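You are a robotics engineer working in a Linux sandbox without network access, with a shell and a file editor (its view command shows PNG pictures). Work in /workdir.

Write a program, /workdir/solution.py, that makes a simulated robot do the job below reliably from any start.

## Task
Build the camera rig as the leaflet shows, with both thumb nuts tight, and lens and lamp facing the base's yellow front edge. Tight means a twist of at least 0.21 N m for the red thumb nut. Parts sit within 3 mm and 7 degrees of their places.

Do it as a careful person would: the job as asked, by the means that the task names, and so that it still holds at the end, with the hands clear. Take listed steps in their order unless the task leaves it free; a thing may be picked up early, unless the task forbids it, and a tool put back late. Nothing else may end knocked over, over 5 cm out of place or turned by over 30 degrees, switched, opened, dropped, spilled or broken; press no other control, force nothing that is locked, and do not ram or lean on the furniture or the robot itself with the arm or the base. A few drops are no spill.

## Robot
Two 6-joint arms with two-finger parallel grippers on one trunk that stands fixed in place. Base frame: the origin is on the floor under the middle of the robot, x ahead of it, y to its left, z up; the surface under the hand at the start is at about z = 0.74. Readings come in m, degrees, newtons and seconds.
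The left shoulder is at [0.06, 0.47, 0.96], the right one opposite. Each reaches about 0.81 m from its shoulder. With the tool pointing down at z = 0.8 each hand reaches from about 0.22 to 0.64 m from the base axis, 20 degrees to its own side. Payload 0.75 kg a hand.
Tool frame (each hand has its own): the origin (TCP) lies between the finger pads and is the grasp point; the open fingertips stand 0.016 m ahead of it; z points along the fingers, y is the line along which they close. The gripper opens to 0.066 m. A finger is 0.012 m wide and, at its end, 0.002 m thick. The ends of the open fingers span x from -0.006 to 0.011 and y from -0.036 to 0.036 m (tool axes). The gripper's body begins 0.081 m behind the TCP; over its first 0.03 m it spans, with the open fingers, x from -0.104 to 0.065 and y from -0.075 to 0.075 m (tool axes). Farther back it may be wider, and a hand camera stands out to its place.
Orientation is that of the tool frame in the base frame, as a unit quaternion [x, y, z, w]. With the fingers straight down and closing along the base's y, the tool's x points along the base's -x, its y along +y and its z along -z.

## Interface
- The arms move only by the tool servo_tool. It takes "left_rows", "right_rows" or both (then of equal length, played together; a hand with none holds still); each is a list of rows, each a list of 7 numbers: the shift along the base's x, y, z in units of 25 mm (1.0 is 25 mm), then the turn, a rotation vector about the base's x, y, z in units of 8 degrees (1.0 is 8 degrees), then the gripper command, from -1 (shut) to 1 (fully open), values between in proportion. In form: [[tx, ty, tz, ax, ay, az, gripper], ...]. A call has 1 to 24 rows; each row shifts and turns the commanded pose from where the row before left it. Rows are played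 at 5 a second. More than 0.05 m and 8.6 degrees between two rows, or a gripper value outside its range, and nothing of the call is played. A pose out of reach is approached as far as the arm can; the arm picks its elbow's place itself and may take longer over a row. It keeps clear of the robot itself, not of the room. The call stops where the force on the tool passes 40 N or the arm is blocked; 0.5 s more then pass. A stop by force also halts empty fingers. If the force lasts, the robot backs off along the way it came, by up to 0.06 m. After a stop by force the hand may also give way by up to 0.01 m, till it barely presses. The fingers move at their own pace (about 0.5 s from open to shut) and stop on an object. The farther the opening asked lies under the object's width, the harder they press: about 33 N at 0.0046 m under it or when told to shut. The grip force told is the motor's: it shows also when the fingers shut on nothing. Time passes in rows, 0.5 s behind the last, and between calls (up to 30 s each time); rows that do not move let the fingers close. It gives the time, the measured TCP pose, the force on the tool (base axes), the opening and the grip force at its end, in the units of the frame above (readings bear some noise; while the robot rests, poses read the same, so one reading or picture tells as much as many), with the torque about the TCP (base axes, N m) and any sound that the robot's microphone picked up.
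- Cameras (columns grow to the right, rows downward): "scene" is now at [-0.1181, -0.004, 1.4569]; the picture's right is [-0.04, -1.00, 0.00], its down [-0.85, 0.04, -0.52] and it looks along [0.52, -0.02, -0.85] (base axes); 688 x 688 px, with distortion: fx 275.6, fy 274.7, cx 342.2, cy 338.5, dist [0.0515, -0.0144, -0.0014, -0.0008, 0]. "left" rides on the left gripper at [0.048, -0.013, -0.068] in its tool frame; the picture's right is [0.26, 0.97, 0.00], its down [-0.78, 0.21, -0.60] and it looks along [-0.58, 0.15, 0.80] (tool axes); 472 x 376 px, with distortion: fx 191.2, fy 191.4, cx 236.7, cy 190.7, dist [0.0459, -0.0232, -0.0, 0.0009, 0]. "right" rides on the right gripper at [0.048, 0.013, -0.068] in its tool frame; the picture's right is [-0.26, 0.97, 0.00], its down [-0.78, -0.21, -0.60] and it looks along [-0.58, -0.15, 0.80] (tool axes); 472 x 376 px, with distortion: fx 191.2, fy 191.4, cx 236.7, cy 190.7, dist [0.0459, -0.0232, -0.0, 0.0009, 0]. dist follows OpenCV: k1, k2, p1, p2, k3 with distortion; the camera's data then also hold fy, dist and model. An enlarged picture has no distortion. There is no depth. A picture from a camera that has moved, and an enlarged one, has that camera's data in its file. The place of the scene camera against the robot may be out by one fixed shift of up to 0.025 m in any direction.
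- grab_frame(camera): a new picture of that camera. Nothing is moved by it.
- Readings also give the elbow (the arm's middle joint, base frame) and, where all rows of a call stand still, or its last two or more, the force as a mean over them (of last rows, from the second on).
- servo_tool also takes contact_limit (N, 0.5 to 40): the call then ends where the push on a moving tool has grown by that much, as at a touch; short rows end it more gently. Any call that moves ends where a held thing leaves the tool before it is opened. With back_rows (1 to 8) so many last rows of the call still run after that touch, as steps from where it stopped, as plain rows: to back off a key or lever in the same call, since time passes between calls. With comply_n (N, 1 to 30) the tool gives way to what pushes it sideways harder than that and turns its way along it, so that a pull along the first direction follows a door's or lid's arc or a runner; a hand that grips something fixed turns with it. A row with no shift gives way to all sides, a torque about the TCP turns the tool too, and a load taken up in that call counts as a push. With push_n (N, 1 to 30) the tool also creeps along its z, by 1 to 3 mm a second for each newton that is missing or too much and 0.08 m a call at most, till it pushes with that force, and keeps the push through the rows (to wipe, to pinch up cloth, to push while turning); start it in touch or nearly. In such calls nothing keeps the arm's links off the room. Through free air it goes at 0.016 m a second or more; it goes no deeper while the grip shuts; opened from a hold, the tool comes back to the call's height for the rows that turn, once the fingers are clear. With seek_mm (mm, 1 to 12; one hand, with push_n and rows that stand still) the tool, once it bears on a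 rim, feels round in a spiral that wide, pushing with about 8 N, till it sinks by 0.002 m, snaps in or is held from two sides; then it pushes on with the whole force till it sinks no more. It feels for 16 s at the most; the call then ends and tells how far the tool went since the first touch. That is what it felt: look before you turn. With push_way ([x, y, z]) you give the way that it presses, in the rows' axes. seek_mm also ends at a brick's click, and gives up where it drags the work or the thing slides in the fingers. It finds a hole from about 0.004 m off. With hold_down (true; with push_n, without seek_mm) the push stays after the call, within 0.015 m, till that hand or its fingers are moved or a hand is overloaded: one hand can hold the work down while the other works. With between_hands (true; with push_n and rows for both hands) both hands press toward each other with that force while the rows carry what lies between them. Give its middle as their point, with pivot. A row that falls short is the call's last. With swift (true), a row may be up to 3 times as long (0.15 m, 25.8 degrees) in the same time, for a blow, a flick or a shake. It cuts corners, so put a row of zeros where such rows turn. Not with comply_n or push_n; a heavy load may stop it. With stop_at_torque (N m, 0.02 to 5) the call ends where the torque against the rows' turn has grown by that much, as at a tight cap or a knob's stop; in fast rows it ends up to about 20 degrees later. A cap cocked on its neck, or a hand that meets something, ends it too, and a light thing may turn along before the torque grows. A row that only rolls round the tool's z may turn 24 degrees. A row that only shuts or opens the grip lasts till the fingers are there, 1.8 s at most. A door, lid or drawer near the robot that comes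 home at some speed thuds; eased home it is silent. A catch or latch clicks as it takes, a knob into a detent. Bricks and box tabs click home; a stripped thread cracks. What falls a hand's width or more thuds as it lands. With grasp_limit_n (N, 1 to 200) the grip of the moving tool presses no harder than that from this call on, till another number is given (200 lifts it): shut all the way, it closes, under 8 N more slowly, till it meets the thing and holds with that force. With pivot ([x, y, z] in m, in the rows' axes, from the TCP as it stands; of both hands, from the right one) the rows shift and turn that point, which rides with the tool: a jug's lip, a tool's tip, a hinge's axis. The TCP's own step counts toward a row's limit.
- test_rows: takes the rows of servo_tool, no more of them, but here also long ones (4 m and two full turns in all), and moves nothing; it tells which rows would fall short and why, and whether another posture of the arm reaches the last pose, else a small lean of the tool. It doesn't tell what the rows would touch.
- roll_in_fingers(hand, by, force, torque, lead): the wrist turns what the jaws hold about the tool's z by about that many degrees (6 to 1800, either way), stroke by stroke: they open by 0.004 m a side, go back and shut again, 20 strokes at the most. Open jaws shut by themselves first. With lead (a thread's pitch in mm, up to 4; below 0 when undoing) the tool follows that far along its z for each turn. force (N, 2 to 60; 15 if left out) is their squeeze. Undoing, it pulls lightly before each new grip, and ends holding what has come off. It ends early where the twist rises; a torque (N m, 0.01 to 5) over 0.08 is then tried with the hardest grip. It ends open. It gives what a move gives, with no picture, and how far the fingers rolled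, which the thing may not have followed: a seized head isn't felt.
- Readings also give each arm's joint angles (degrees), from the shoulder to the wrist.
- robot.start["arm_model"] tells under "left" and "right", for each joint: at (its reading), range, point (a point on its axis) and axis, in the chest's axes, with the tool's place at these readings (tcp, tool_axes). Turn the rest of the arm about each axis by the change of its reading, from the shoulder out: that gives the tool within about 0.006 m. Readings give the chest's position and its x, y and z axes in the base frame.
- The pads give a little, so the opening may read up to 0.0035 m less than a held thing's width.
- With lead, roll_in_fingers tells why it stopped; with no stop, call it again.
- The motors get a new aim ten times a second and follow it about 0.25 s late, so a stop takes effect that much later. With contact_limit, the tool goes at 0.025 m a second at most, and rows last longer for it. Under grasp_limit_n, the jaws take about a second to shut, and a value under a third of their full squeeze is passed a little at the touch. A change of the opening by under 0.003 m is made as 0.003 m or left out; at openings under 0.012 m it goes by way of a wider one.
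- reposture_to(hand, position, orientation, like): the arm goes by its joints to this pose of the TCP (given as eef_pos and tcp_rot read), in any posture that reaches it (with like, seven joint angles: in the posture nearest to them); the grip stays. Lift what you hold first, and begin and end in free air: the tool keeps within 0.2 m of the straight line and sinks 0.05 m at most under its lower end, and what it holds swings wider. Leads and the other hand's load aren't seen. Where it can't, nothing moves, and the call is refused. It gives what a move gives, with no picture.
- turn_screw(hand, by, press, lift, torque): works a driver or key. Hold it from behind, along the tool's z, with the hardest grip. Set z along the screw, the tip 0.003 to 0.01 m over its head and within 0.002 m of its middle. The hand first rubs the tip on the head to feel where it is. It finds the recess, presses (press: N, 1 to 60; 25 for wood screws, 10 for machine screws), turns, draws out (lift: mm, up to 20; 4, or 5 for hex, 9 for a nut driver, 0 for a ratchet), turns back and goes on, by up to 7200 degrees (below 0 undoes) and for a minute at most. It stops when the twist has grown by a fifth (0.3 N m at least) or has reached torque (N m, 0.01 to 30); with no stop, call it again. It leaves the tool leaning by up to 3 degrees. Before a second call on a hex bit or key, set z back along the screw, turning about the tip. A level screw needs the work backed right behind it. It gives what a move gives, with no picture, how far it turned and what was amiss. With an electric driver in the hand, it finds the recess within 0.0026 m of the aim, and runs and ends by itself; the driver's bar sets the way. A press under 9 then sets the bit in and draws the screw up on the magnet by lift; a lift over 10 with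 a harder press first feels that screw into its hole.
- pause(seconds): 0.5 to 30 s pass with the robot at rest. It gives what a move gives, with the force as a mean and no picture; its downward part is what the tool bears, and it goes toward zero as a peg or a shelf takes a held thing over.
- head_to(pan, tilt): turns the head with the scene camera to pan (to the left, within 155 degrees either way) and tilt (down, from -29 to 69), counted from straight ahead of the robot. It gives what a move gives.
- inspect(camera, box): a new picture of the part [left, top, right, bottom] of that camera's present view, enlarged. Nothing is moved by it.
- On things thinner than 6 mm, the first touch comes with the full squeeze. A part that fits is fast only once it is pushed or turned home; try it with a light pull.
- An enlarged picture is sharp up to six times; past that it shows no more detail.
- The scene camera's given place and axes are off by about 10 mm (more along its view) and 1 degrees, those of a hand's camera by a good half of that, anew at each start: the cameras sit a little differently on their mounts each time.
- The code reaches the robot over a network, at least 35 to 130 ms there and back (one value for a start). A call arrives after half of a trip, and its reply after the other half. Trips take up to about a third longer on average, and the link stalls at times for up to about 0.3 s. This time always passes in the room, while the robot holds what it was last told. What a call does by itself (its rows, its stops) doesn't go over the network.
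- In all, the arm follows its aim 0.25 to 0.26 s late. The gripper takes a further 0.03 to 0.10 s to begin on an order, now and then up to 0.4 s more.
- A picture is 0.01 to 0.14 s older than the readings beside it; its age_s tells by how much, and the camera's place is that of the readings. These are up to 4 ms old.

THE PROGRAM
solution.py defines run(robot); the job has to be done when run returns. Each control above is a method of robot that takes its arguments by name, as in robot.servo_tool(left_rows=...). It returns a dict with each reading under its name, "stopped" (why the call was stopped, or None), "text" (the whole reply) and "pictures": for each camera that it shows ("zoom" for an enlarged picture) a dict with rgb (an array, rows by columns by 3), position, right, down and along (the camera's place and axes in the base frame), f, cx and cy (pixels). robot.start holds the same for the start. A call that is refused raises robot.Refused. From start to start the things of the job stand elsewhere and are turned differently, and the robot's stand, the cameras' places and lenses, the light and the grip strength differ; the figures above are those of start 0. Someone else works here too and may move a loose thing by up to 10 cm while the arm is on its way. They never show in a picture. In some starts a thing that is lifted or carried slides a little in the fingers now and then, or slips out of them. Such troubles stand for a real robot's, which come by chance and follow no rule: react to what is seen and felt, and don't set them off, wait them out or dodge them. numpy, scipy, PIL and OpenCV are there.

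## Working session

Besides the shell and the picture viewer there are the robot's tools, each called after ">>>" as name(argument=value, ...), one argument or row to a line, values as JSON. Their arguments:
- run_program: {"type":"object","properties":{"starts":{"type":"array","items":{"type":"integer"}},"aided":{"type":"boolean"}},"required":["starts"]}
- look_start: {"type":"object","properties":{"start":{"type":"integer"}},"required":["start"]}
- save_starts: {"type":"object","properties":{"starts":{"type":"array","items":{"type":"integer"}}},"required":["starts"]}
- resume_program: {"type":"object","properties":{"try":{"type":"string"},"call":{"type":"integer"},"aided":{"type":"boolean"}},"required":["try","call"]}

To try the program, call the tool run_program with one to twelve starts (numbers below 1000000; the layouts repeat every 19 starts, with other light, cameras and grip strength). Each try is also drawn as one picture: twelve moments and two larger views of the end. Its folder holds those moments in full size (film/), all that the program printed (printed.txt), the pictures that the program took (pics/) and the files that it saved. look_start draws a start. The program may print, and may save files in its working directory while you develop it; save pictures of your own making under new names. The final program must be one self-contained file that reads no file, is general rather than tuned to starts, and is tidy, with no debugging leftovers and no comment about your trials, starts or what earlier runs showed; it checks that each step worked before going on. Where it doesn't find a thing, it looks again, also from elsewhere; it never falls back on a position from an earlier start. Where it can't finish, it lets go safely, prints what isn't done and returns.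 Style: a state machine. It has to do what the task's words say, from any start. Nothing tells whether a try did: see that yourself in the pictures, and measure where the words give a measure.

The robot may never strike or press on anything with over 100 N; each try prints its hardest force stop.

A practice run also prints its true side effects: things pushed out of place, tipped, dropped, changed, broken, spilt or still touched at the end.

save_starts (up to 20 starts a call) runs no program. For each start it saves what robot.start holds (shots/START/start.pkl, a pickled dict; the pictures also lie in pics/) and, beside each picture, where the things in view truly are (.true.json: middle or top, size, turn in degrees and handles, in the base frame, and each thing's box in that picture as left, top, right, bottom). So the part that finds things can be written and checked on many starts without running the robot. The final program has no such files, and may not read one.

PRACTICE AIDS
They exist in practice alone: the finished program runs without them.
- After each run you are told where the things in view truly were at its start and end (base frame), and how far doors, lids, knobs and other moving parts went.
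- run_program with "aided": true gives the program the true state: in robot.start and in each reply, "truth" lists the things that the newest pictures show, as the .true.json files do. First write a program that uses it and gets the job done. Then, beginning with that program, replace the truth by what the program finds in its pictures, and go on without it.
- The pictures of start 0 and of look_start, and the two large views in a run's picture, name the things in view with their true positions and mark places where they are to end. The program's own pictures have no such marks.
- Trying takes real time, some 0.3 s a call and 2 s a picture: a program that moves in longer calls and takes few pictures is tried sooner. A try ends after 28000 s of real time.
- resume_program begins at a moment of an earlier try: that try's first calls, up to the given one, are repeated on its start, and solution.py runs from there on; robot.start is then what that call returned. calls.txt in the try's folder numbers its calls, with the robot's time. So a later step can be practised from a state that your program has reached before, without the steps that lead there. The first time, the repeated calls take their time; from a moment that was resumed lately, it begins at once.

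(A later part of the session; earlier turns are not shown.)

```bash
cd /workdir; cat src/40_arms.py src/45_cameras.py src/50_bench.py
```

```text
# ---------------------------------------------------------------- arms

UPPER_ARM, FOREARM, WRIST = np.array([0.06, 0, 0.3]), 0.3, 0.2
JOINT_LOW = np.array([-170, -95, 27, -165, 12, -170]) * DEG
JOINT_HIGH = np.array([170, 67, 165, 165, 122, 170]) * DEG
STIFFNESS = np.array([72, 240, 200, 55, 120, 20])
WIDEST = 0.066
PAD = np.array([2.5, 0, 11]) * MM


def finger_shapes(side):
    """A finger's pointed end and its root; side is 1 or -1 along the tool's y."""
    def level(z, back, front, inner, outer):
        outline = np.array([[front, outer], [back, outer], [back, inner], [front, inner]]) * [1, side]
        return z, outline[::side]
    end = Piece([level(-33.4, -18.1, 18.2, 4.3, 22.9), level(15.5, -1.6, 8.7, 0, 0.6)], BLACK)
    root = Piece([level(-66, -19, 26, 7, 25), level(-58, -22, 29, 6.5, 25), level(-48, -21, 27, 5, 25),
                  level(-33, -18.5, 19, 3.8, 23.5)], BLACK)
    return Shape(end), Shape(root, block((32, 19, 16), (2, 16 * side, -82), BLACK))


FINGERS = {side: finger_shapes(side) for side in (-1, 1)}
PALM = Shape(block((48, 150, 30), (2, 0, -111), BLACK), block((64, 56, 110), (-4, 0, -222), BLACK),
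             block((54, 48, 52), (-78, 0, -143), BLACK), block((30, 30, 25), (-42, 0, -135), BLACK),
             block((24, 30, 12), (36, 0, -90), BLACK))
HAND_CAMERA = Shape(block((18, 18, 20), (0, 0, -18), BLACK))
LINK = Shape(block((56, 60, 330), (0, 0, -15), BLACK))


def forward(q):
    """The tool's pose, from the shoulder, at these joint angles (one set, or a stack of them)."""
    q = np.moveaxis(np.asarray(q), -1, 0)
    upper = rot_z(q[0]) @ rot_y(q[1])
    fore = upper @ rot_y(q[2])
    R = fore @ rot_z(q[3]) @ rot_y(q[4]) @ rot_z(q[5])
    return pose(upper @ UPPER_ARM + FOREARM * fore[..., 2] + WRIST * R[..., 2], R)


def backward(T):
    """The joint angles for a pose from the shoulder; out of reach, the arm is stretched toward it."""
    R = T[..., :3, :3]
    x, y, z = np.moveaxis(T[..., :3, 3] - WRIST * R[..., 2], -1, 0)
    upper, crook, out = norm(UPPER_ARM), np.arctan2(UPPER_ARM[0], UPPER_ARM[2]), np.hypot(x, y)
    bend = np.arccos(np.clip((out ** 2 + z ** 2 - upper ** 2 - FOREARM ** 2) / (2 * upper * FOREARM), -1, 1))
    pan = np.arctan2(y, x)
    lean = np.arctan2(out, z) - np.arctan2(FOREARM * np.sin(bend), upper + FOREARM * np.cos(bend)) - crook
    M = np.swapaxes(rot_z(pan) @ rot_y(lean + bend + crook), -1, -2) @ R
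    return np.stack([pan, lean, bend + crook, np.arctan2(M[..., 1, 2], M[..., 0, 2]),
                     np.arccos(np.clip(M[..., 2, 2], -1, 1)), np.arctan2(M[..., 2, 1], -M[..., 2, 0])], axis=-1)


def jacobian(q):
    """How the tool shifts and turns with each joint."""
    T, moved = forward(q), forward(q + 1e-5 * np.eye(6))
    return np.c_[moved[:, :3, 3] - T[:3, 3], rot_log(moved[:, :3, :3] @ T[:3, :3].T)].T / 1e-5


def leeway(q):
    """How far the joint that is nearest to the end of its useful range is from it."""
    return np.minimum(q - JOINT_LOW, JOINT_HIGH - q).min(axis=-1)


def camera_pose(picture):
    u, _, v = np.linalg.svd(np.c_[picture["right"], picture["down"], picture["along"]])
    return pose(picture["position"], u @ v)


class Lost(Exception):
    """A check has failed; the job goes back to looking."""


class Stopped(Lost):
    """The robot has ended a move by itself."""


class Arm:
    """One arm: it allows for the play of its joints and learns by sight where its hand truly is.

    q is what the motors read and aim is what they are told. error holds the joints' offsets, the
    shoulder's shift against the table, and a small rest that holds only near the present posture.
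    """

    LOCAL_DOUBT = np.r_[[1.0 * MM] * 3, [0.3 * DEG] * 3]

    def __init__(self, robot, side):
        self.robot, self.side = robot, side
        self.shoulder = np.array(robot.start["arm_model"][side]["point"][1]) + robot.start["chest position"]
        self.hand = Body("hand", PALM)
        self.fingers = [Body("finger", FINGERS[s][0], parent=self.hand) for s in (-1, 1)]
        self.camera = Body(side, HAND_CAMERA, parent=self.hand)
        self.links = [Body("link", LINK), Body("link", LINK)]
        roots = [Body("root", FINGERS[s][1], parent=finger) for s, finger in zip((-1, 1), self.fingers)]
        self.bodies = [self.hand, self.camera] + self.fingers + roots + self.links
        self.error = np.zeros(15)
        self.doubt = np.diag(np.r_[np.array([1.2, 0.6, 0.6, 2, 1.5, 2.5]) * DEG, 0.02, 0.02, 0.003, self.LOCAL_DOUBT] ** 2)
        self.lag = np.c_[np.zeros(6), [0.3, 0.5, 0.45, 0.1, 0.08, 0.2], [0, 1.8, 1.5, 0, 1.5, 0]] * DEG
        self.lag_doubt = np.tile(np.diag([0.1, 0.12, 1.5]) ** 2 * DEG ** 2, (6, 1, 1))
        self.q, self.opening, self.held = None, WIDEST, None
        self.read(robot.start)
        self.aim, self.aim_known = self.q.copy(), False
        self.mount = inv(shifted(forward(self.q), self.shoulder)) @ camera_pose(robot.start["pictures"][side])
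        self.camera.local = self.mount

    # What is known of the arm

    def read(self, reply):
        self.angles = list(reply[self.side + "_joint angles"])
        q = np.delete(self.angles, 2) * DEG
        q *= [-1, 1, 1, -1, 1, -1] if self.side == "left" else 1
        if self.q is not None:
            keep = np.r_[np.ones(9), np.full(6, np.exp(-norm(q - self.q) / 0.8))]
            self.error *= keep
            self.doubt = self.doubt * np.outer(keep, keep) + np.diag((1 - keep ** 2) * np.r_[np.zeros(9), self.LOCAL_DOUBT] ** 2)
        self.q, self.width, self.twist = q, reply[self.side + "_width"], reply[self.side + "_wrist_torque"][2]
        for side, finger in zip((-1, 1), self.fingers):
            finger.local = pose((0, side * self.width / 2, 0))
        R = Rotation.from_quat(reply[self.side + "_tcp_rot"]).as_matrix()
        self.read_pose(pose(reply[self.side + "_eef_pos"], R), 0.03 * DEG)

    def read_pose(self, T, doubt):
        """Sharpens the joint angles, which may be out by doubt, with a reading of the tool's pose."""
        scale = np.r_[[0.1 * MM] * 3, [0.04 * DEG] * 3]
        J = jacobian(self.q) / scale[:, None]
        miss = difference(shifted(T, -self.shoulder), forward(self.q)) / scale
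        self.q = self.q + np.linalg.solve(J.T @ J + np.eye(6) / doubt ** 2, J.T @ miss)
        self.place_bodies()

    def place_bodies(self):
        self.hand.local = self.pose_at(self.q)
        q, shoulder = self.q + self.error[:6], self.shoulder + self.error[6:9]
        upper = rot_z(q[0]) @ rot_y(q[1])
        self.links[0].local = pose(shoulder, upper)
        self.links[1].local = pose(shoulder + upper @ UPPER_ARM, upper @ rot_y(q[2]))

    def pose_at(self, q):
        """Where the hand truly is when the motors read q."""
        T = forward(q + self.error[:6])
        return pose(T[..., :3, 3] + self.shoulder + self.error[6:9] + self.error[9:12], rot_exp(self.error[12:]) @ T[..., :3, :3])

    def joints_for(self, T):
        p = T[..., :3, 3] - self.shoulder - self.error[6:9] - self.error[9:12]
        return backward(pose(p, rot_exp(-self.error[12:]) @ T[..., :3, :3])) - self.error[:6]

    def prior(self):
        self.doubt[9:, 9:] += np.diag((0.3 * self.LOCAL_DOUBT) ** 2)
        J = self._effect()
        return Prior(self.hand, covariance=J @ self.doubt @ J.T)

    def learn(self, covariance):
        """Takes in the pose that a fit has given the hand."""
        J, seen = self._effect(), self.hand.local
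        before = J @ self.doubt @ J.T
        gain = self.doubt @ J.T @ np.linalg.inv(before)
        self.doubt = self.doubt - gain @ (before - covariance) @ gain.T
        for _ in range(3):
            self.error = self.error + gain @ difference(seen, self.pose_at(self.q))
        self.place_bodies()

    def _effect(self):
        return np.c_[jacobian(self.q + self.error[:6]), np.eye(6, 3), np.eye(6)]

    # Moving

    def drive(self, path, touching=False, **options):
        """Plays joint angles, one set for each row. A joint that has next to no way to go keeps its aim."""
        steps = np.diff(np.vstack([self.q, path]), axis=0)
        moving = np.abs(path - self.q).max(axis=0) > 0.04 * DEG
        causes = np.array([self._lag_causes(q, step) for q, step in zip(path, steps)])
        aims = np.where(moving, path + dot(causes, self.lag), self.aim)
        if len(path) > 1:
            aims = np.vstack([np.where(moving, aims[0] - steps[0], self.aim), aims])
        self.play(np.vstack([aims, aims[-1]]), **options)
        self.lag_doubt[:, 0, 0] += (0.04 * DEG) ** 2 + (0.002 * norm(steps.sum(axis=0))) ** 2
        if not touching:
            spread = dot(self.lag_doubt, causes[-1][:, None])
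            gain = spread * (moving / (dot(spread, causes[-1]) + (0.08 * DEG) ** 2))[:, None]
            self.lag += gain * (self.aim - self.q - dot(causes[-1], self.lag))[:, None]
            self.lag[:, 1] = np.clip(self.lag[:, 1], 0.03 * DEG, 1.5 * DEG)
            self.lag_doubt -= gain[:, :, None] * spread[:, None]

    @staticmethod
    def _lag_causes(q, step):
        """A joint rests behind its aim by a drift, by its play against the way it went, and by the hand's weight."""
        J = jacobian(q)
        lever = J[2] + np.cross(J[3:].T, forward(q)[:3, :3] @ [-0.02, 0, -0.11])[:, 2]
        return np.c_[np.ones(6), np.sign(step), lever]

    def play(self, aims, **options):
        poses = forward(np.vstack([self.aim, aims]))
        rows = []
        for before, after in zip(poses, poses[1:]):
            step = difference(after, before)
            count = int(max(norm(step[:3]) / 0.048, norm(step[3:]) / (8.4 * DEG))) + 1
            rows += [np.r_[step[:3] / 0.025 / count, step[3:] / (8 * DEG) / count, self.opening / 0.033 - 1].tolist()] * count
        for first in range(0, len(rows), 24):
            reply = self.robot.servo_tool(**{self.side + "_rows": rows[first:first + 24]}, **options)
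            self.read(reply)
            if reply["stopped"]:
                self.forget_aim()
                raise Stopped(f"the {self.side} arm was stopped: {reply['stopped']}")
        self.aim = aims[-1].copy()

    def forget_aim(self):
        """After a call that has moved the aim by itself."""
        self.aim, self.aim_known = self.q + dot(self._lag_causes(self.q, np.zeros(6)), self.lag), False
        self.lag_doubt[:, 0, 0] += (0.6 * DEG) ** 2

    def regain_aim(self):
        """Sets the aim outright, to the present posture; the hand must be in free air."""
        T = shifted(forward(self.q), self.shoulder)
        aim = self.q.copy()
        with contextlib.suppress(self.robot.Refused):
            self.read(self.robot.reposture_to(hand=self.side, position=T[:3, 3].tolist(), like=self.angles,
                                              orientation=Rotation.from_matrix(T[:3, :3]).as_quat().tolist()))
            self.aim, self.aim_known = aim, True
            self.lag[:, 0] = 0

    def swing(self, way):
        """Goes through these joint angles at a brisk pace, easing in and out."""
        way = np.vstack([self.q, way])
        poses = forward(way)
        steps = np.array([difference(b, a) for a, b in zip(poses, poses[1:])])
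        rows = np.max([norm(steps[:, :3]) / 0.03, norm(steps[:, 3:]) / (6 * DEG), np.abs(np.diff(way, axis=0)).max(axis=1) / (7 * DEG)], axis=0)
        clock = np.r_[0, np.cumsum(rows + 1e-6)]
        count = int(clock[-1]) + 3
        speed = np.minimum(np.minimum(np.arange(1, count + 1), np.arange(count, 0, -1) - 0.5), 2.5)
        marks = clock[-1] * np.cumsum(speed) / speed.sum()
        self.drive(np.array([np.interp(marks, clock, joint) for joint in way.T]).T)

    def slide(self, goal, pace=0.012, **options):
        """Takes the hand along a straight line, by pace metres a row."""
        start = self.hand.pose
        step = difference(goal, start)
        count = int(max(norm(step[:3]), 0.15 * norm(step[3:])) / pace) + 1
        path = self.joints_for(np.array([nudged(start, step * (k + 1) / count) for k in range(count)]))
        if leeway(path).min() < -9 * DEG or np.abs(np.diff(np.vstack([self.q, path]), axis=0)).max() > 40 * DEG:
            raise Lost(f"the {self.side} arm cannot reach there")
        self.drive(path, **options)

    def withdraw(self, goal):
        """Goes a short way toward the goal, as far as the joints let it."""
        self.drive(np.linspace(self.q, np.clip(self.joints_for(goal), JOINT_LOW - 5 * DEG, JOINT_HIGH + 5 * DEG), 9)[1:], touching=True)

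    def miss(self, goal, point):
        """How far a point of the hand's frame has to shift, and the hand to turn, to be at the goal."""
        return np.r_[carry(goal, point) - carry(self.hand.pose, point), difference(goal, self.hand.pose)[3:]]

    def settle(self, goal, point, tolerance, tries=4):
        """Brings the hand to the goal. The last bit is left to the wrist, whose steps are the finest."""
        for _ in range(tries):
            miss = self.miss(goal, point) / tolerance
            if np.abs(miss).max() < 1:
                return
            J = jacobian(self.q + self.error[:6])[:, 3:]
            J[:3] += np.cross(J[3:].T, self.hand.pose[:3, :3] @ point).T
            J /= tolerance[:, None]
            turn = np.linalg.lstsq(J, miss, rcond=None)[0]
            if np.abs(miss - J @ turn).max() < 0.8:
                self.drive((self.q + np.r_[0, 0, 0, turn])[None])
            else:
                self.slide(goal)

    def tow(self, goals):
        """Pulls a heavy thing through these poses of the hand, leading by as much as the arm trails.

        The hand bears some of the weight, which eases the pull.
        """
        path, easing = self.joints_for(goals), self.joints_for(shifted(goals, 0.008 * UP))
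        lead = self.aim - self.q
        for k in list(range(1, len(path), 2)) + [-1] * 4:
            if norm(self.hand.pose[:3, 3] - goals[-1, :3, 3]) < 5 * MM:
                break
            try:
                self.play(np.tile(easing[k] + lead, (2, 1)))
            except Stopped:
                return
            lead = np.clip(lead + 0.6 * (path[k] - self.q), -5 * DEG, 5 * DEG)

    def press(self, force, point):
        """Aims so that a point of the hand pushes straight down with this force; at zero, the arm is relaxed."""
        load = -force * np.r_[UP, np.cross(self.hand.pose[:3, :3] @ point, UP)]
        aim = self.q + dot(self._lag_causes(self.q, np.zeros(6)), self.lag) + load @ jacobian(self.q) / STIFFNESS
        self.play(np.linspace(self.aim, aim, 4)[[1, 2, 3, 3]])

    def roll(self, angle, **options):
        """Turns the last joint alone, to this angle."""
        count = int(abs(angle - self.aim[5]) / (8 * DEG)) + 1
        self.play(np.linspace(self.aim, np.r_[self.aim[:5], angle], count + 1)[1:], **options)

    def set_fingers(self, opening, **options):
        self.opening = min(opening, WIDEST)
        self.play(np.tile(self.aim, (3, 1)), **options)


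# ---------------------------------------------------------------- looking

class Cameras:
    """Takes pictures and hands them on as views without distortion."""
< truncated lines 301-351 >
...1], parent=finger) for s, finger in zip((-1, 1), fingers)]
            shots.append((self.whole(arm.camera), fingers, fingers + roots + [backdrop]))
        prior, found = Prior(arm.camera, 5, 0.4, arm.mount), []
        for start in itertools.product((-7 * MM, 0, 7 * MM), repeat=3):
            arm.camera.local = shifted(arm.mount, start)
            fit = Fit(shots, [prior], ((4, 5), (2, 4)), 40)
            found.append((fit.agreement(), arm.camera.local))
        arm.camera.local = max(found, key=lambda f: f[0])[1]
        return Fit(shots, [prior], ((2, 4), (1, 4), (1, 3))).agreement()


# ---------------------------------------------------------------- the table and the things on it

PLAINEST_FIRST = (BLUE, GREEN, RED, AMBER, YELLOW, BLACK, WHITE, METAL)


class Part(Body):
    """A thing of the job. It is to end at seat, in its carrier's frame, going the last depth mm inside a fit.

    It is seated once it is taken to be there, and done once that has been checked. A nut stands proud till it is tight.
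    """

    def __init__(self, kind, carrier=None, seat=(0, 0, 0), depth=0):
        super().__init__(kind.name, kind.shape)
        self.kind, self.carrier, self.seat, self.depth = kind, carrier, pose(np.array(seat) * MM), depth * MM
        self.found = self.seated = self.done = self.tight = False
        self.rest, self.rivals, self.proud = np.eye(4), [], 0.0

    @property
    def home(self):
        return self.carrier.pose @ self.seat

    @property
    def spin(self):
        """The turn about the upright that is free in a round part."""
        return rot_z(np.arctan2(self.local[1, 0], self.local[0, 0]) * self.kind.round)

    def seat_on(self, base):
        return self.seat if self.carrier is base else self.carrier.seat_on(base) @ self.seat

    def lay(self, T):
        """Notes that it lies loose like this: on a level floor, it keeps this height and this lean."""
        self.put(T)
        self.rest, self.seated, self.done = T, False, False

    def sit(self, T):
        self.put(T, self.carrier)
        self.found = self.seated = True

    def relabel(self, twin):
        """Takes the part to lie in a pose that looks the same."""
        self.local, self.rest = self.local @ twin, self.rest @ twin

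    def astray(self):
        """How far it is from its seat: the shift and the turn, without the spin of a round part."""
        home = self.home
        if self.kind.round:
            return np.r_[self.pose[:3, 3] - home[:3, 3], np.cross(home[:3, 2], self.pose[:3, 2])]
        return difference(self.pose, home)

    def in_place(self):
        astray = self.astray()
        return norm(astray[:3] - self.proud * UP) < 2.8 * MM and norm(astray[3:]) < 6 * DEG

    def prior(self, slack=1.0):
        if self.seated:
            home = pose(self.seat[:3, 3] + self.proud * UP, self.spin)
            return Prior(self, 0.5 * slack, np.array([0.7, 0.7, 5 if self.kind.round else 0.7]) * slack, home)
        if self.parent is not None:
            return Prior(self, np.array([1.2, 0.5, 1.2]) * slack, np.array([1, 3, 1]) * slack, pivot=PAD)
        turn = difference(self.local, self.rest)[5]
        level = pose(np.r_[self.local[:2, 3], self.rest[2, 3]], rot_z(turn) @ self.rest[:3, :3])
        if not self.kind.large:
            return Prior(self, np.array([2, 2, 0.5]) * slack, np.array([0.6, 0.6, 2]) * slack, level, self.centre)
        return Prior(self, (1.5 * slack, 1.5 * slack, 0.2), (0.05, 0.05, 0.7 * slack), level)


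def level_of(floor):
    return floor.pose[2, 3] + floor.shape.high[2]


class Chart:
    """A map of the table from the scene camera: how far each place is from its edge and from tall things."""

    CORNER, CELL, SIZE = np.array([0.15, -0.85]), 0.004, (200, 370)

    def __init__(self, view, known=None):
        cells = np.dstack(np.meshgrid(*map(np.arange, self.SIZE), indexing="ij"))
        pixels = view.project(np.dstack([self.CORNER + cells * self.CELL, np.full(self.SIZE, TABLE_Z)]))[0].astype(np.float32)
        wood = self._opened(cv2.remap(view.likeness(WOOD), pixels, None, cv2.INTER_LINEAR) > 0.4, 5)
        _, labels, stats, _ = cv2.connectedComponentsWithStats(wood)
        largest = (labels == 1 + stats[1:, cv2.CC_STAT_AREA].argmax()).astype(np.uint8)
        top = cv2.fillConvexPoly(np.zeros_like(wood), cv2.convexHull(cv2.findNonZero(self._opened(largest, 11))), 1)
        tall = np.zeros_like(wood)
        if known:
            hidden = cast(known, view.camera.pose[:3, 3], view.rays(pixels.reshape(-1, 2)))[2].reshape(self.SIZE) >= 0
            tall = self._opened((top > largest) & ~hidden, 17)
        self.from_edge = cv2.distanceTransform(np.pad(top, 1), cv2.DIST_L2, 5)[1:-1, 1:-1] * self.CELL
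        self.from_tall = (cv2.distanceTransform(1 - tall, cv2.DIST_L2, 5) - cv2.distanceTransform(tall, cv2.DIST_L2, 5)) * self.CELL

    @staticmethod
    def _opened(mask, size):
        return cv2.morphologyEx(mask.astype(np.uint8), cv2.MORPH_OPEN, np.ones((size, size), np.uint8))

    def at(self, grid, points):
        cells = np.round((points[..., :2] - self.CORNER) / self.CELL).astype(int)
        return grid[tuple(np.moveaxis(np.clip(cells, 0, np.array(self.SIZE) - 1), -1, 0))]

    def free(self, points):
        return np.minimum(self.at(self.from_edge, points), self.at(self.from_tall, points))


class Bench:
    """The model of the table: the base, the trays and the parts, in the order of the leaflet."""

    def __init__(self, arms):
        self.arms, self.chart = arms, None
        self.table = Body("table", Shape(block((1400, 3000, 30), (800, 0, -30), WOOD)), pose(TABLE_Z * UP))
        self.base, self.trays = Part(BASE), [Part(TRAY), Part(TRAY)]
        battery = Part(BATTERY, self.base, (0, -32.2, 21), 9)
        self.posts = [Part(POST, self.base, (x, y, z - 20), 20) for x, y, z in POST_HOLES]
        self.bar = Part(BAR, self.base, (0, 30, 95), 24)
        self.nuts = [Part(NUT, post, (0, 0, 99), 10) for post in self.posts]
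        lamp, cradle, mic = (Part(kind, self.bar, (at[0], 0, 2), 12) for kind, at in zip((LAMP, CRADLE, MIC), BAR_HOLES))
        self.parts = [battery, *self.posts, self.bar, *self.nuts, lamp, cradle, mic,
                      Part(FILTER, lamp, (0, -7.7, 24), 44), Part(CAMERA, cradle, (0, 0, 29), 9),
                      Part(WINDSCREEN, mic, (0, 0, 52), 27)]

    @property
    def things(self):
        return [part for part in [self.base] + self.trays + self.parts if part.found]

    @property
    def scene(self):
        return [self.table] + self.things + [body for arm in self.arms.values() for body in arm.bodies]

    @property
    def floors(self):
        return [self.table] + [part for part in self.trays + [self.base] if part.found]

    def floor_under(self, points):
        """The surface under each point, as an index into floors."""
        which = np.zeros(len(points), int)
        for index, floor in enumerate(self.floors[1:], 1):
            local = carry(inv(floor.pose), points)
            which[np.all(np.abs(local[:, :2]) < floor.shape.high[:2], axis=1)] = index
        return which

    def overlaps(self, part):
        """Whether the part's core lies inside another thing."""
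        core = carry(part.pose, part.shape.centre + 0.5 * (part.kind.skin - part.shape.centre))
        return any(other.shape.distance(carry(inv(other.pose), core)).min() < -2 * MM for other in self.things
                   if part not in other.lineage() and norm(other.centre - part.centre) < other.shape.radius + part.shape.radius)


class Search:
    """Looks for one part in some views of the table, in every way in which it may stand or lie."""

    def __init__(self, bench, part, views):
        self.was_found, part.found = part.found, False
        self.bench, self.part, self.kind, self.views = bench, part, part.kind, views
        self.scene = bench.scene
        self.strange = {view: self._strangeness(view) for view in views}

    def _strangeness(self, view):
        """For each pixel, how little it looks like the floor that the model has there; zero on known things."""
        small, eye = view.reduced(4), view.camera.pose[:3, 3]
        rays = small.rays(np.dstack(np.meshgrid(*map(np.arange, small.size))).reshape(-1, 2))
        far, _, which = cast(self.scene, eye, rays)
        met = eye + rays * np.minimum(far, 9)[:, None]
        logs, strange = np.log(small.image + 15).reshape(-1, 3), np.zeros(len(rays), np.float32)
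        for floor in self.bench.floors:
            here = (which == self.scene.index(floor)) & (met[:, 2] > level_of(floor) - MM) & (self.bench.chart.free(met) > 0.006)
            if here.any():
                change = logs[here] - np.median(logs[here], axis=0)
                light = change.mean(axis=1, keepdims=True)
                strange[here] = np.maximum(ramp(norm(change - light), 0.08, 0.16), ramp(np.abs(light[:, 0] + 0.05), 0.15, 0.3))
        return cv2.resize(strange.reshape(small.size[::-1]), tuple(view.size))

    def _view_of(self, point):
        return min(self.views, key=lambda view: np.abs(view.project(point)[0] / view.size - 0.5).max())

    def _spots(self):
        """The places at which the part's paints show, the clearest first."""
        radius = self.kind.shape.radius
        grid = np.mgrid[0.2:0.85:0.008, -0.75:0.6:0.008, 0:1].reshape(3, -1).T + (TABLE_Z + 0.03) * UP
        shown = np.zeros(len(grid))
        for view in self.views:
            paints = {self.kind.paint, BLACK} if self.kind.paint in (WHITE, METAL) else {self.kind.paint}
            shows = self.strange[view] * np.max([view.likeness(paint) for paint in paints], axis=0)
            shows = cv2.resize(shows, None, fx=0.25, fy=0.25, interpolation=cv2.INTER_AREA)
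            size = radius * view.f / (view.camera.pose[2, 3] - TABLE_Z)
            shows = cv2.GaussianBlur(shows, (0, 0), 0.07 * size, borderType=cv2.BORDER_CONSTANT)
            pixels = view.project(grid)[0]
            seen = view.holds(pixels, 2)
            shown[seen] = np.maximum(shown[seen], shows[tuple((pixels[seen] / 4).astype(int).T[::-1])])
        for _ in range(40):
            if shown.max() > 0.04:
                spot = grid[shown.argmax()]
                shown[norm(grid - spot) < 0.7 * radius] = 0
                yield spot

    def _guesses(self, spot):
        """Slides the part's outline over the picture round a spot; the best places come first."""
        bench, part, kind, guesses = self.bench, self.part, self.kind, []
        view = self._view_of(spot)
        view = view.reduced(1 + (kind.shape.radius * view.f > 14 * view.project(spot)[1]))
        pixel, depth = view.project(spot)
        reach = int(min(0.8 * kind.shape.radius, 0.08) * view.f / depth) + 3
        for index in np.unique(bench.floor_under(spot + circle(0.06, 8) @ np.eye(2, 3))) if not kind.large else [0]:
            floor = bench.floors[index]
            stances = [(np.eye(4), 2 * np.pi / kind.turns)] if kind.large else [rest[:2] for rest in kind.rests]
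            if floor in bench.trays and kind.sunk:
                stances = stances + [(pose(-kind.sunk * UP), 2 * np.pi / kind.turns)]
            for rest, repeat in stances:
                height = level_of(floor) + carry(rest, kind.shape.centre)[2]
                for yaw in np.linspace(0, repeat, int(repeat / min(0.35, 0.022 / kind.shape.radius)) + 1, endpoint=False):
                    part.put(pose(R=rot_z(yaw)) @ rest)
                    part.put(shifted(part.pose, view.on_level(pixel, height)[0] - part.centre))
                    score, shift, _ = best_slide(Outline(view, [part], [part, floor], 3.0, 70), reach)
                    part.put(shifted(part.pose, view.on_level(pixel + shift, height)[0] - part.centre))
                    if bench.floor_under(part.centre[None])[0] == index:
                        guesses.append((score, part.pose, 1 + 0.1 * (rest[2, 2] > 0.99) + 0.15 * (rest[2, 3] < -MM)))
        return sorted(guesses, key=lambda guess: -guess[0] * guess[2])

    def worth(self):
        """How well the part, where it is now, explains the picture: by its edges, and by its paints."""
        part, view, scene = self.part, self._view_of(self.part.centre), self.scene + [self.part]
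        edges = support([Outline(view, [part], scene, 2.5).match(3)], part)
        corners = view.project(carry(part.pose, part.shape.corners))[0]
        pixels = np.dstack(np.meshgrid(*np.linspace(corners.min(axis=0) - 8, corners.max(axis=0) + 8, 48).T)).reshape(-1, 2)
        pixels = pixels[view.holds(pixels)]
        _, paints, which = cast(scene, view.camera.pose[:3, 3], view.rays(pixels))
        x, y = np.round(pixels).astype(int).T
        mine, strange = which == len(self.scene), self.strange[view][y, x]
        trust = 0.7 if self.kind.paint in (METAL, WHITE) else 0.4
        shares = [(view.likeness(paint)[y, x] * np.maximum(strange, trust))[mine & (paints == paint)] for paint in np.unique(paints[mine])]
        inside = sum(share.mean() * len(share) ** 0.5 for share in shares) / (sum(len(share) ** 0.5 for share in shares) + 1)
        spilt = (view.likeness(self.kind.paint)[y, x] * strange)[~mine].sum() / (mine.sum() + 1)
        return edges * (inside - 0.5 * spilt)

    def refine(self):
        part, view = self.part, self._view_of(self.part.centre)
        prior = Prior(part, (10, 10, 15 if self.kind.large else 1), (1, 1, 10))
        Fit([(view, [part], self.scene + [part])], [prior], ((2, 4), (1, 3), (1, 3)), 200)
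        return self.worth()

    def _levelled(self, rest):
        """The pose with the height and the lean of rest that shows where the part does now."""
        part, view = self.part, self._view_of(self.part.centre)
        centre = view.on_level(view.project(part.centre)[0], carry(rest, part.shape.centre)[2])[0]
        return pose(centre, rot_z(difference(part.pose, rest)[5]) @ rest[:3, :3]) @ pose(-part.shape.centre)

    def run(self):
        """Lays the part at the place that suits the pictures best, and notes other places that nearly do."""
        part = self.part
        results = [(max(1.1 * self.worth(), 0.21) if self.was_found else 0, part.pose)]
        for spot in self._spots():
            tried = 0
            for _, T, favour in self._guesses(spot):
                part.put(T)
                if tried < 8 and not self.bench.overlaps(part):
                    tried += 1
                    worth = favour * self.refine()
                    results.append((worth, self._levelled(T)))
            results.sort(key=lambda result: -result[0])
            if results[0][0] > 0.42:
                break
        part.found, part.rivals = results[0][0] > 0.2, []
        part.lay(results[0][1])
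        for worth, T in results[1:]:
            if worth > 0.75 * results[0][0] and all(self.kind.apart(T, other) > 5 * MM for other in [part.pose] + part.rivals):
                part.rivals.append(T)
        return results[0][0]
```

```bash
cd /workdir; cat src/45_cameras.py src/60_sight.py
```

```text
# ---------------------------------------------------------------- looking

class Cameras:
    """Takes pictures and hands them on as views without distortion."""

    def __init__(self, robot, arms):
        self.robot, self.arms = robot, arms
        self.head, self.head_told = Body("scene"), np.eye(4)
        self.lenses = {name: {k: v for k, v in picture.items() if k != "rgb"} for name, picture in robot.start["pictures"].items()}
        self.maps = {}
        for name, picture in robot.start["pictures"].items():
            lens = np.array([[picture["f"], 0, picture["cx"]], [0, picture.get("fy", picture["f"]), picture["cy"]], [0, 0, 1]])
            plain = np.array([[picture["f"], 0, picture["cx"]], [0, picture["f"], picture["cy"]], [0, 0, 1]])
            dist = np.array(picture.get("dist", np.zeros(5)), float)
            self.maps[name] = cv2.initUndistortRectifyMap(lens, dist, None, plain, picture["rgb"].shape[1::-1], cv2.CV_32FC2)[0]

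    def aim_head(self, pan, tilt):
        """Turns the head, and keeps what has been learnt of how the camera sits on it."""
        self.robot.head_to(pan=pan, tilt=tilt)
        told = camera_pose(self.robot.grab_frame(camera="scene")["pictures"]["scene"])
        self.head.local, self.head_told = told @ inv(self.head_told) @ self.head.local, told

    def whole(self, camera):
        picture = self.robot.grab_frame(camera=camera.name)["pictures"][camera.name]
        rgb = cv2.remap(picture["rgb"], self.maps[camera.name], None, cv2.INTER_CUBIC, borderMode=cv2.BORDER_REPLICATE)
        return self._view(camera, picture, rgb)

    def close_up(self, camera, points):
        """An enlarged view that holds these points as far as the camera does."""
        lens, bent = self.lenses[camera.name], self.maps[camera.name]
        size = np.array(bent.shape[1::-1])
        local = carry(inv(camera.pose), points)
        pixels = local[:, :2] / np.maximum(local[:, 2:], 0.01) * lens["f"] + [lens["cx"], lens["cy"]]
        x, y = np.clip(pixels, 0, size - 1).astype(int).T
        low, high = bent[y, x].min(axis=0), bent[y, x].max(axis=0)
        half = size / 2 * np.clip(((high - low) / size).max(), 1 / 6, 1)
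        middle = np.clip((low + high) / 2, half, size - half)
        box = np.r_[middle - half, middle + half].round().astype(int).tolist()
        picture = self.robot.inspect(camera=camera.name, box=box)["pictures"]["zoom"]
        return self._view(camera, picture, picture["rgb"])

    def _view(self, camera, picture, rgb):
        if camera.name in self.arms:
            arm = self.arms[camera.name]
            arm.read_pose(camera_pose(picture) @ inv(arm.mount), 0.06 * DEG)
        return View(camera, rgb, picture["f"], picture["cx"], picture["cy"])

    def calibrate(self, arm):
        """Finds where the hand's camera sits against the fingers, from their outlines at three openings."""
        backdrop = Body("backdrop", Shape(block((4000, 4000, 10), (0, 0, 250), GREY)), parent=arm.hand)
        shots, scenes = [], []
        for opening in (0.018, 0.042, WIDEST):
            arm.set_fingers(opening)
            fingers = [Body("finger", FINGERS[s][0], pose((0, s * arm.width / 2, 0)), arm.hand) for s in (-1, 1)]
            roots = [Body("root", FINGERS[s][1], parent=finger) for s, finger in zip((-1, 1), fingers)]
            shots.append((self.whole(arm.camera), fingers, fingers + roots + [backdrop]))
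        prior, found = Prior(arm.camera, 5, 0.4, arm.mount), []
        for start in itertools.product((-7 * MM, 0, 7 * MM), repeat=3):
            arm.camera.local = shifted(arm.mount, start)
            fit = Fit(shots, [prior], ((4, 5), (2, 4)), 40)
            found.append((fit.agreement(), arm.camera.local))
        arm.camera.local = max(found, key=lambda f: f[0])[1]
        return Fit(shots, [prior], ((2, 4), (1, 4), (1, 3))).agreement()


class Sight:
    """Keeps the model in step with what the cameras show."""

    def __init__(self, cameras, bench):
        self.cameras, self.bench = cameras, bench

    # With the scene camera

    def tiles(self):
        return [self.cameras.close_up(self.cameras.head, np.array([[x, y + side, TABLE_Z + 0.02] for x in (0.22, 0.75) for side in (-0.24, 0.24)]))
                for y in (0.34, -0.03, -0.4)]

    def survey(self, with_parts=True):
        """Looks over the table, and searches for each loose thing that is not where the model has it."""
        bench, whole, tiles = self.bench, self.cameras.whole(self.cameras.head), self.tiles()
        large, first = [bench.base] + bench.trays, not bench.base.found
        if first:
            bench.chart = Chart(whole)
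        for part in large:
            if not part.found or firmness(self._fit_things(tiles, [part], 4).outlines, part) < 0.3:
                Search(bench, part, [whole]).run()
        large = [part for part in large if part.found]
        if not bench.base.found:
            raise Lost("the base is not in sight")
        self._fit_things(tiles, large, 15, Prior(whole.camera, (2, 2, 20), (1, 1, 0.1)) if first else Prior(whole.camera, 0.3, 0.03))
        if first:
            bench.chart = Chart(whole, large)
        if with_parts:
            loose = sorted((part for part in bench.parts if not part.seated), key=lambda part: PLAINEST_FIRST.index(part.kind.paint))
            for part in loose:
                part.found = part.found and Search(bench, part, tiles).refine() > 0.25
            for part in loose:
                if not part.found:
                    Search(bench, part, tiles).run()

    def doubtful(self):
        """The seated parts that the scene camera does not show in their seats."""
        seated = [part for part in self.bench.parts if part.seated]
        corners = np.concatenate([carry(part.pose, part.shape.corners) for part in seated + [self.bench.base]])
        view = self.cameras.close_up(self.cameras.head, corners)
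        fit = self._fit_things([view], [self.bench.base] + seated, 2, Prior(view.camera, 0.3, 0.05))
        return [part for part in seated if firmness(fit.outlines, part) < 0.2 or not part.in_place()]

    def _fit_things(self, views, things, slack, *priors):
        scene = self.bench.scene
        return Fit([(view, things, scene) for view in views], [thing.prior(slack) for thing in things] + list(priors), ((2, 4), (1, 4), (1, 3)))

    # With a hand's camera

    def views(self, arm, part=None, goal=None):
        """A part is looked at closely; on the way to its goal it is also watched by the scene camera."""
        views = [self.cameras.whole(arm.camera)]
        if part is not None and not part.kind.large:
            points = np.concatenate([carry(T, part.shape.corners) for T in (part.pose, part.pose if goal is None else goal)])
            views.append(self.cameras.close_up(arm.camera, points.mean(axis=0) + 1.2 * (points - points.mean(axis=0))))
            if goal is not None:
                views.append(self.cameras.close_up(self.cameras.head, np.r_[points, [self.bench.base.centre]]))
        return views

    def look(self, arm, part, slack=1.0, goal=None):
        """Fits the model to new pictures, and tells whether they show the part where the model then has it."""
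        views, expected = self.views(arm, part, goal), part.local
        outlines = self.register(arm, views, part, slack)
        poor = support(outlines, part) < 0.58 or firmness(outlines, part) < 0.42 or part.kind.apart(part.local, expected) > 3 * MM
        if poor or part.rivals:
            self.recapture(views, part, 24 * poor)
            outlines = self.register(arm, views, part, slack)
        return support(outlines, part) > 0.33 and firmness(outlines, part) > 0.12

    def confirm(self, arm, part, slack=1.0, goal=None):
        if not self.look(arm, part, slack, goal):
            raise Lost(f"the {part.name} is not where it should be")

    def seek(self, arm, part):
        """Searches for a missing part in what the hand's camera shows, and tells how well it was found."""
        views, part.found = self.views(arm), False
        self.register(arm, views)
        return Search(self.bench, part, views).run()

    def in_view(self, view):
        """The things that a view shows large enough to be fitted."""
        things, scene_view = [], view.camera is self.cameras.head
        for thing in self.bench.things:
            pixels, depth = view.project(carry(thing.pose, thing.kind.skin[::7]))
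            near = scene_view | (depth > 0.02) & (depth < (0.5 if thing.kind.large else 0.3))
            if np.mean(view.holds(pixels) & near) > 0.1:
                things.append(thing)
        return things

    def register(self, arm, views, part=None, slack=1.0):
        """Fits the hand and the things before it to the views; what the pictures do not bear out is taken back."""
        scene, head = self.bench.scene, self.cameras.head
        shots = [(view, self.in_view(view), scene) for view in views]
        if not shots[0][1]:
            return []
        things = [thing for thing in self.bench.things if any(thing in shot[1] for shot in shots)]
        before = {body: body.local for body in things + [arm.hand, head]}
        priors = [arm.prior()] + [thing.prior(slack if thing is part else 1) for thing in things]
        doubt = np.sqrt(priors[0].covariance.diagonal())
        reach = 3 * (norm(doubt[3:]) + norm(doubt[:3]) / 0.2) / 1.7
        marks = [thing for thing in shots[0][1] if thing is not arm.held]
        if marks and reach > 5 * DEG:
            aim_camera(views[0], marks, scene, arm.hand, reach)
            Fit(shots[:1], priors[:1], ((4, 4), (2, 6), (2, 4)), 120)
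        Fit(shots[:1], priors, ((4, 5),) * (slack > 3) + ((2, 4), (1, 4)), 150)
        if views[-1].camera is head and shots[-1][1]:
            priors.append(Prior(head, 1, 0.2))
            Fit(shots[-1:], priors[-1:], ((2, 6),), 120)
        fit = Fit([shot for shot in shots if shot[1]], priors, ((1, 6), (1, 4), (1, 3)), 250)
        borne = fit.agreement() > 0.35 and (part is None or support(fit.outlines, part) > 0.33)
        for body, local in before.items():
            if not borne or body in things and support(fit.outlines, body) < 0.2:
                body.local = local
        if borne:
            arm.learn(fit.covariance(arm.hand))
        return fit.outlines

    def recapture(self, views, part, count):
        """Tries a part in the poses that the search could not rule out, and in so many others nearby."""
        shots, found = [(view, [part], self.bench.scene) for view in views], []
        covariance, start = part.prior(4).covariance, part.local
        steps = np.random.default_rng(0).multivariate_normal(np.zeros(6), covariance, count)
        trials = [(start, part.rest, 0.06)] + [(T, T, 0) for T in part.rivals] + [(nudged(start, step), part.rest, 0) for step in steps]
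        for part.local, part.rest, favour in trials:
            Fit(shots[:1], [part.prior(4)], ((4, 5), (2, 4)), 60)
            outlines = Fit(shots, [part.prior(3)], ((1, 5), (1, 3)), 100).outlines
            possible = part.parent or not self.bench.overlaps(part)
            found.append((support(outlines, part) + firmness(outlines, part) + favour if possible else 0, part.local, part.rest))
        worth, local, rest = max(found, key=lambda trial: trial[0])
        part.local, part.rest = (local, rest) if worth > 0.7 else trials[0][:2]
        part.rivals = []
```

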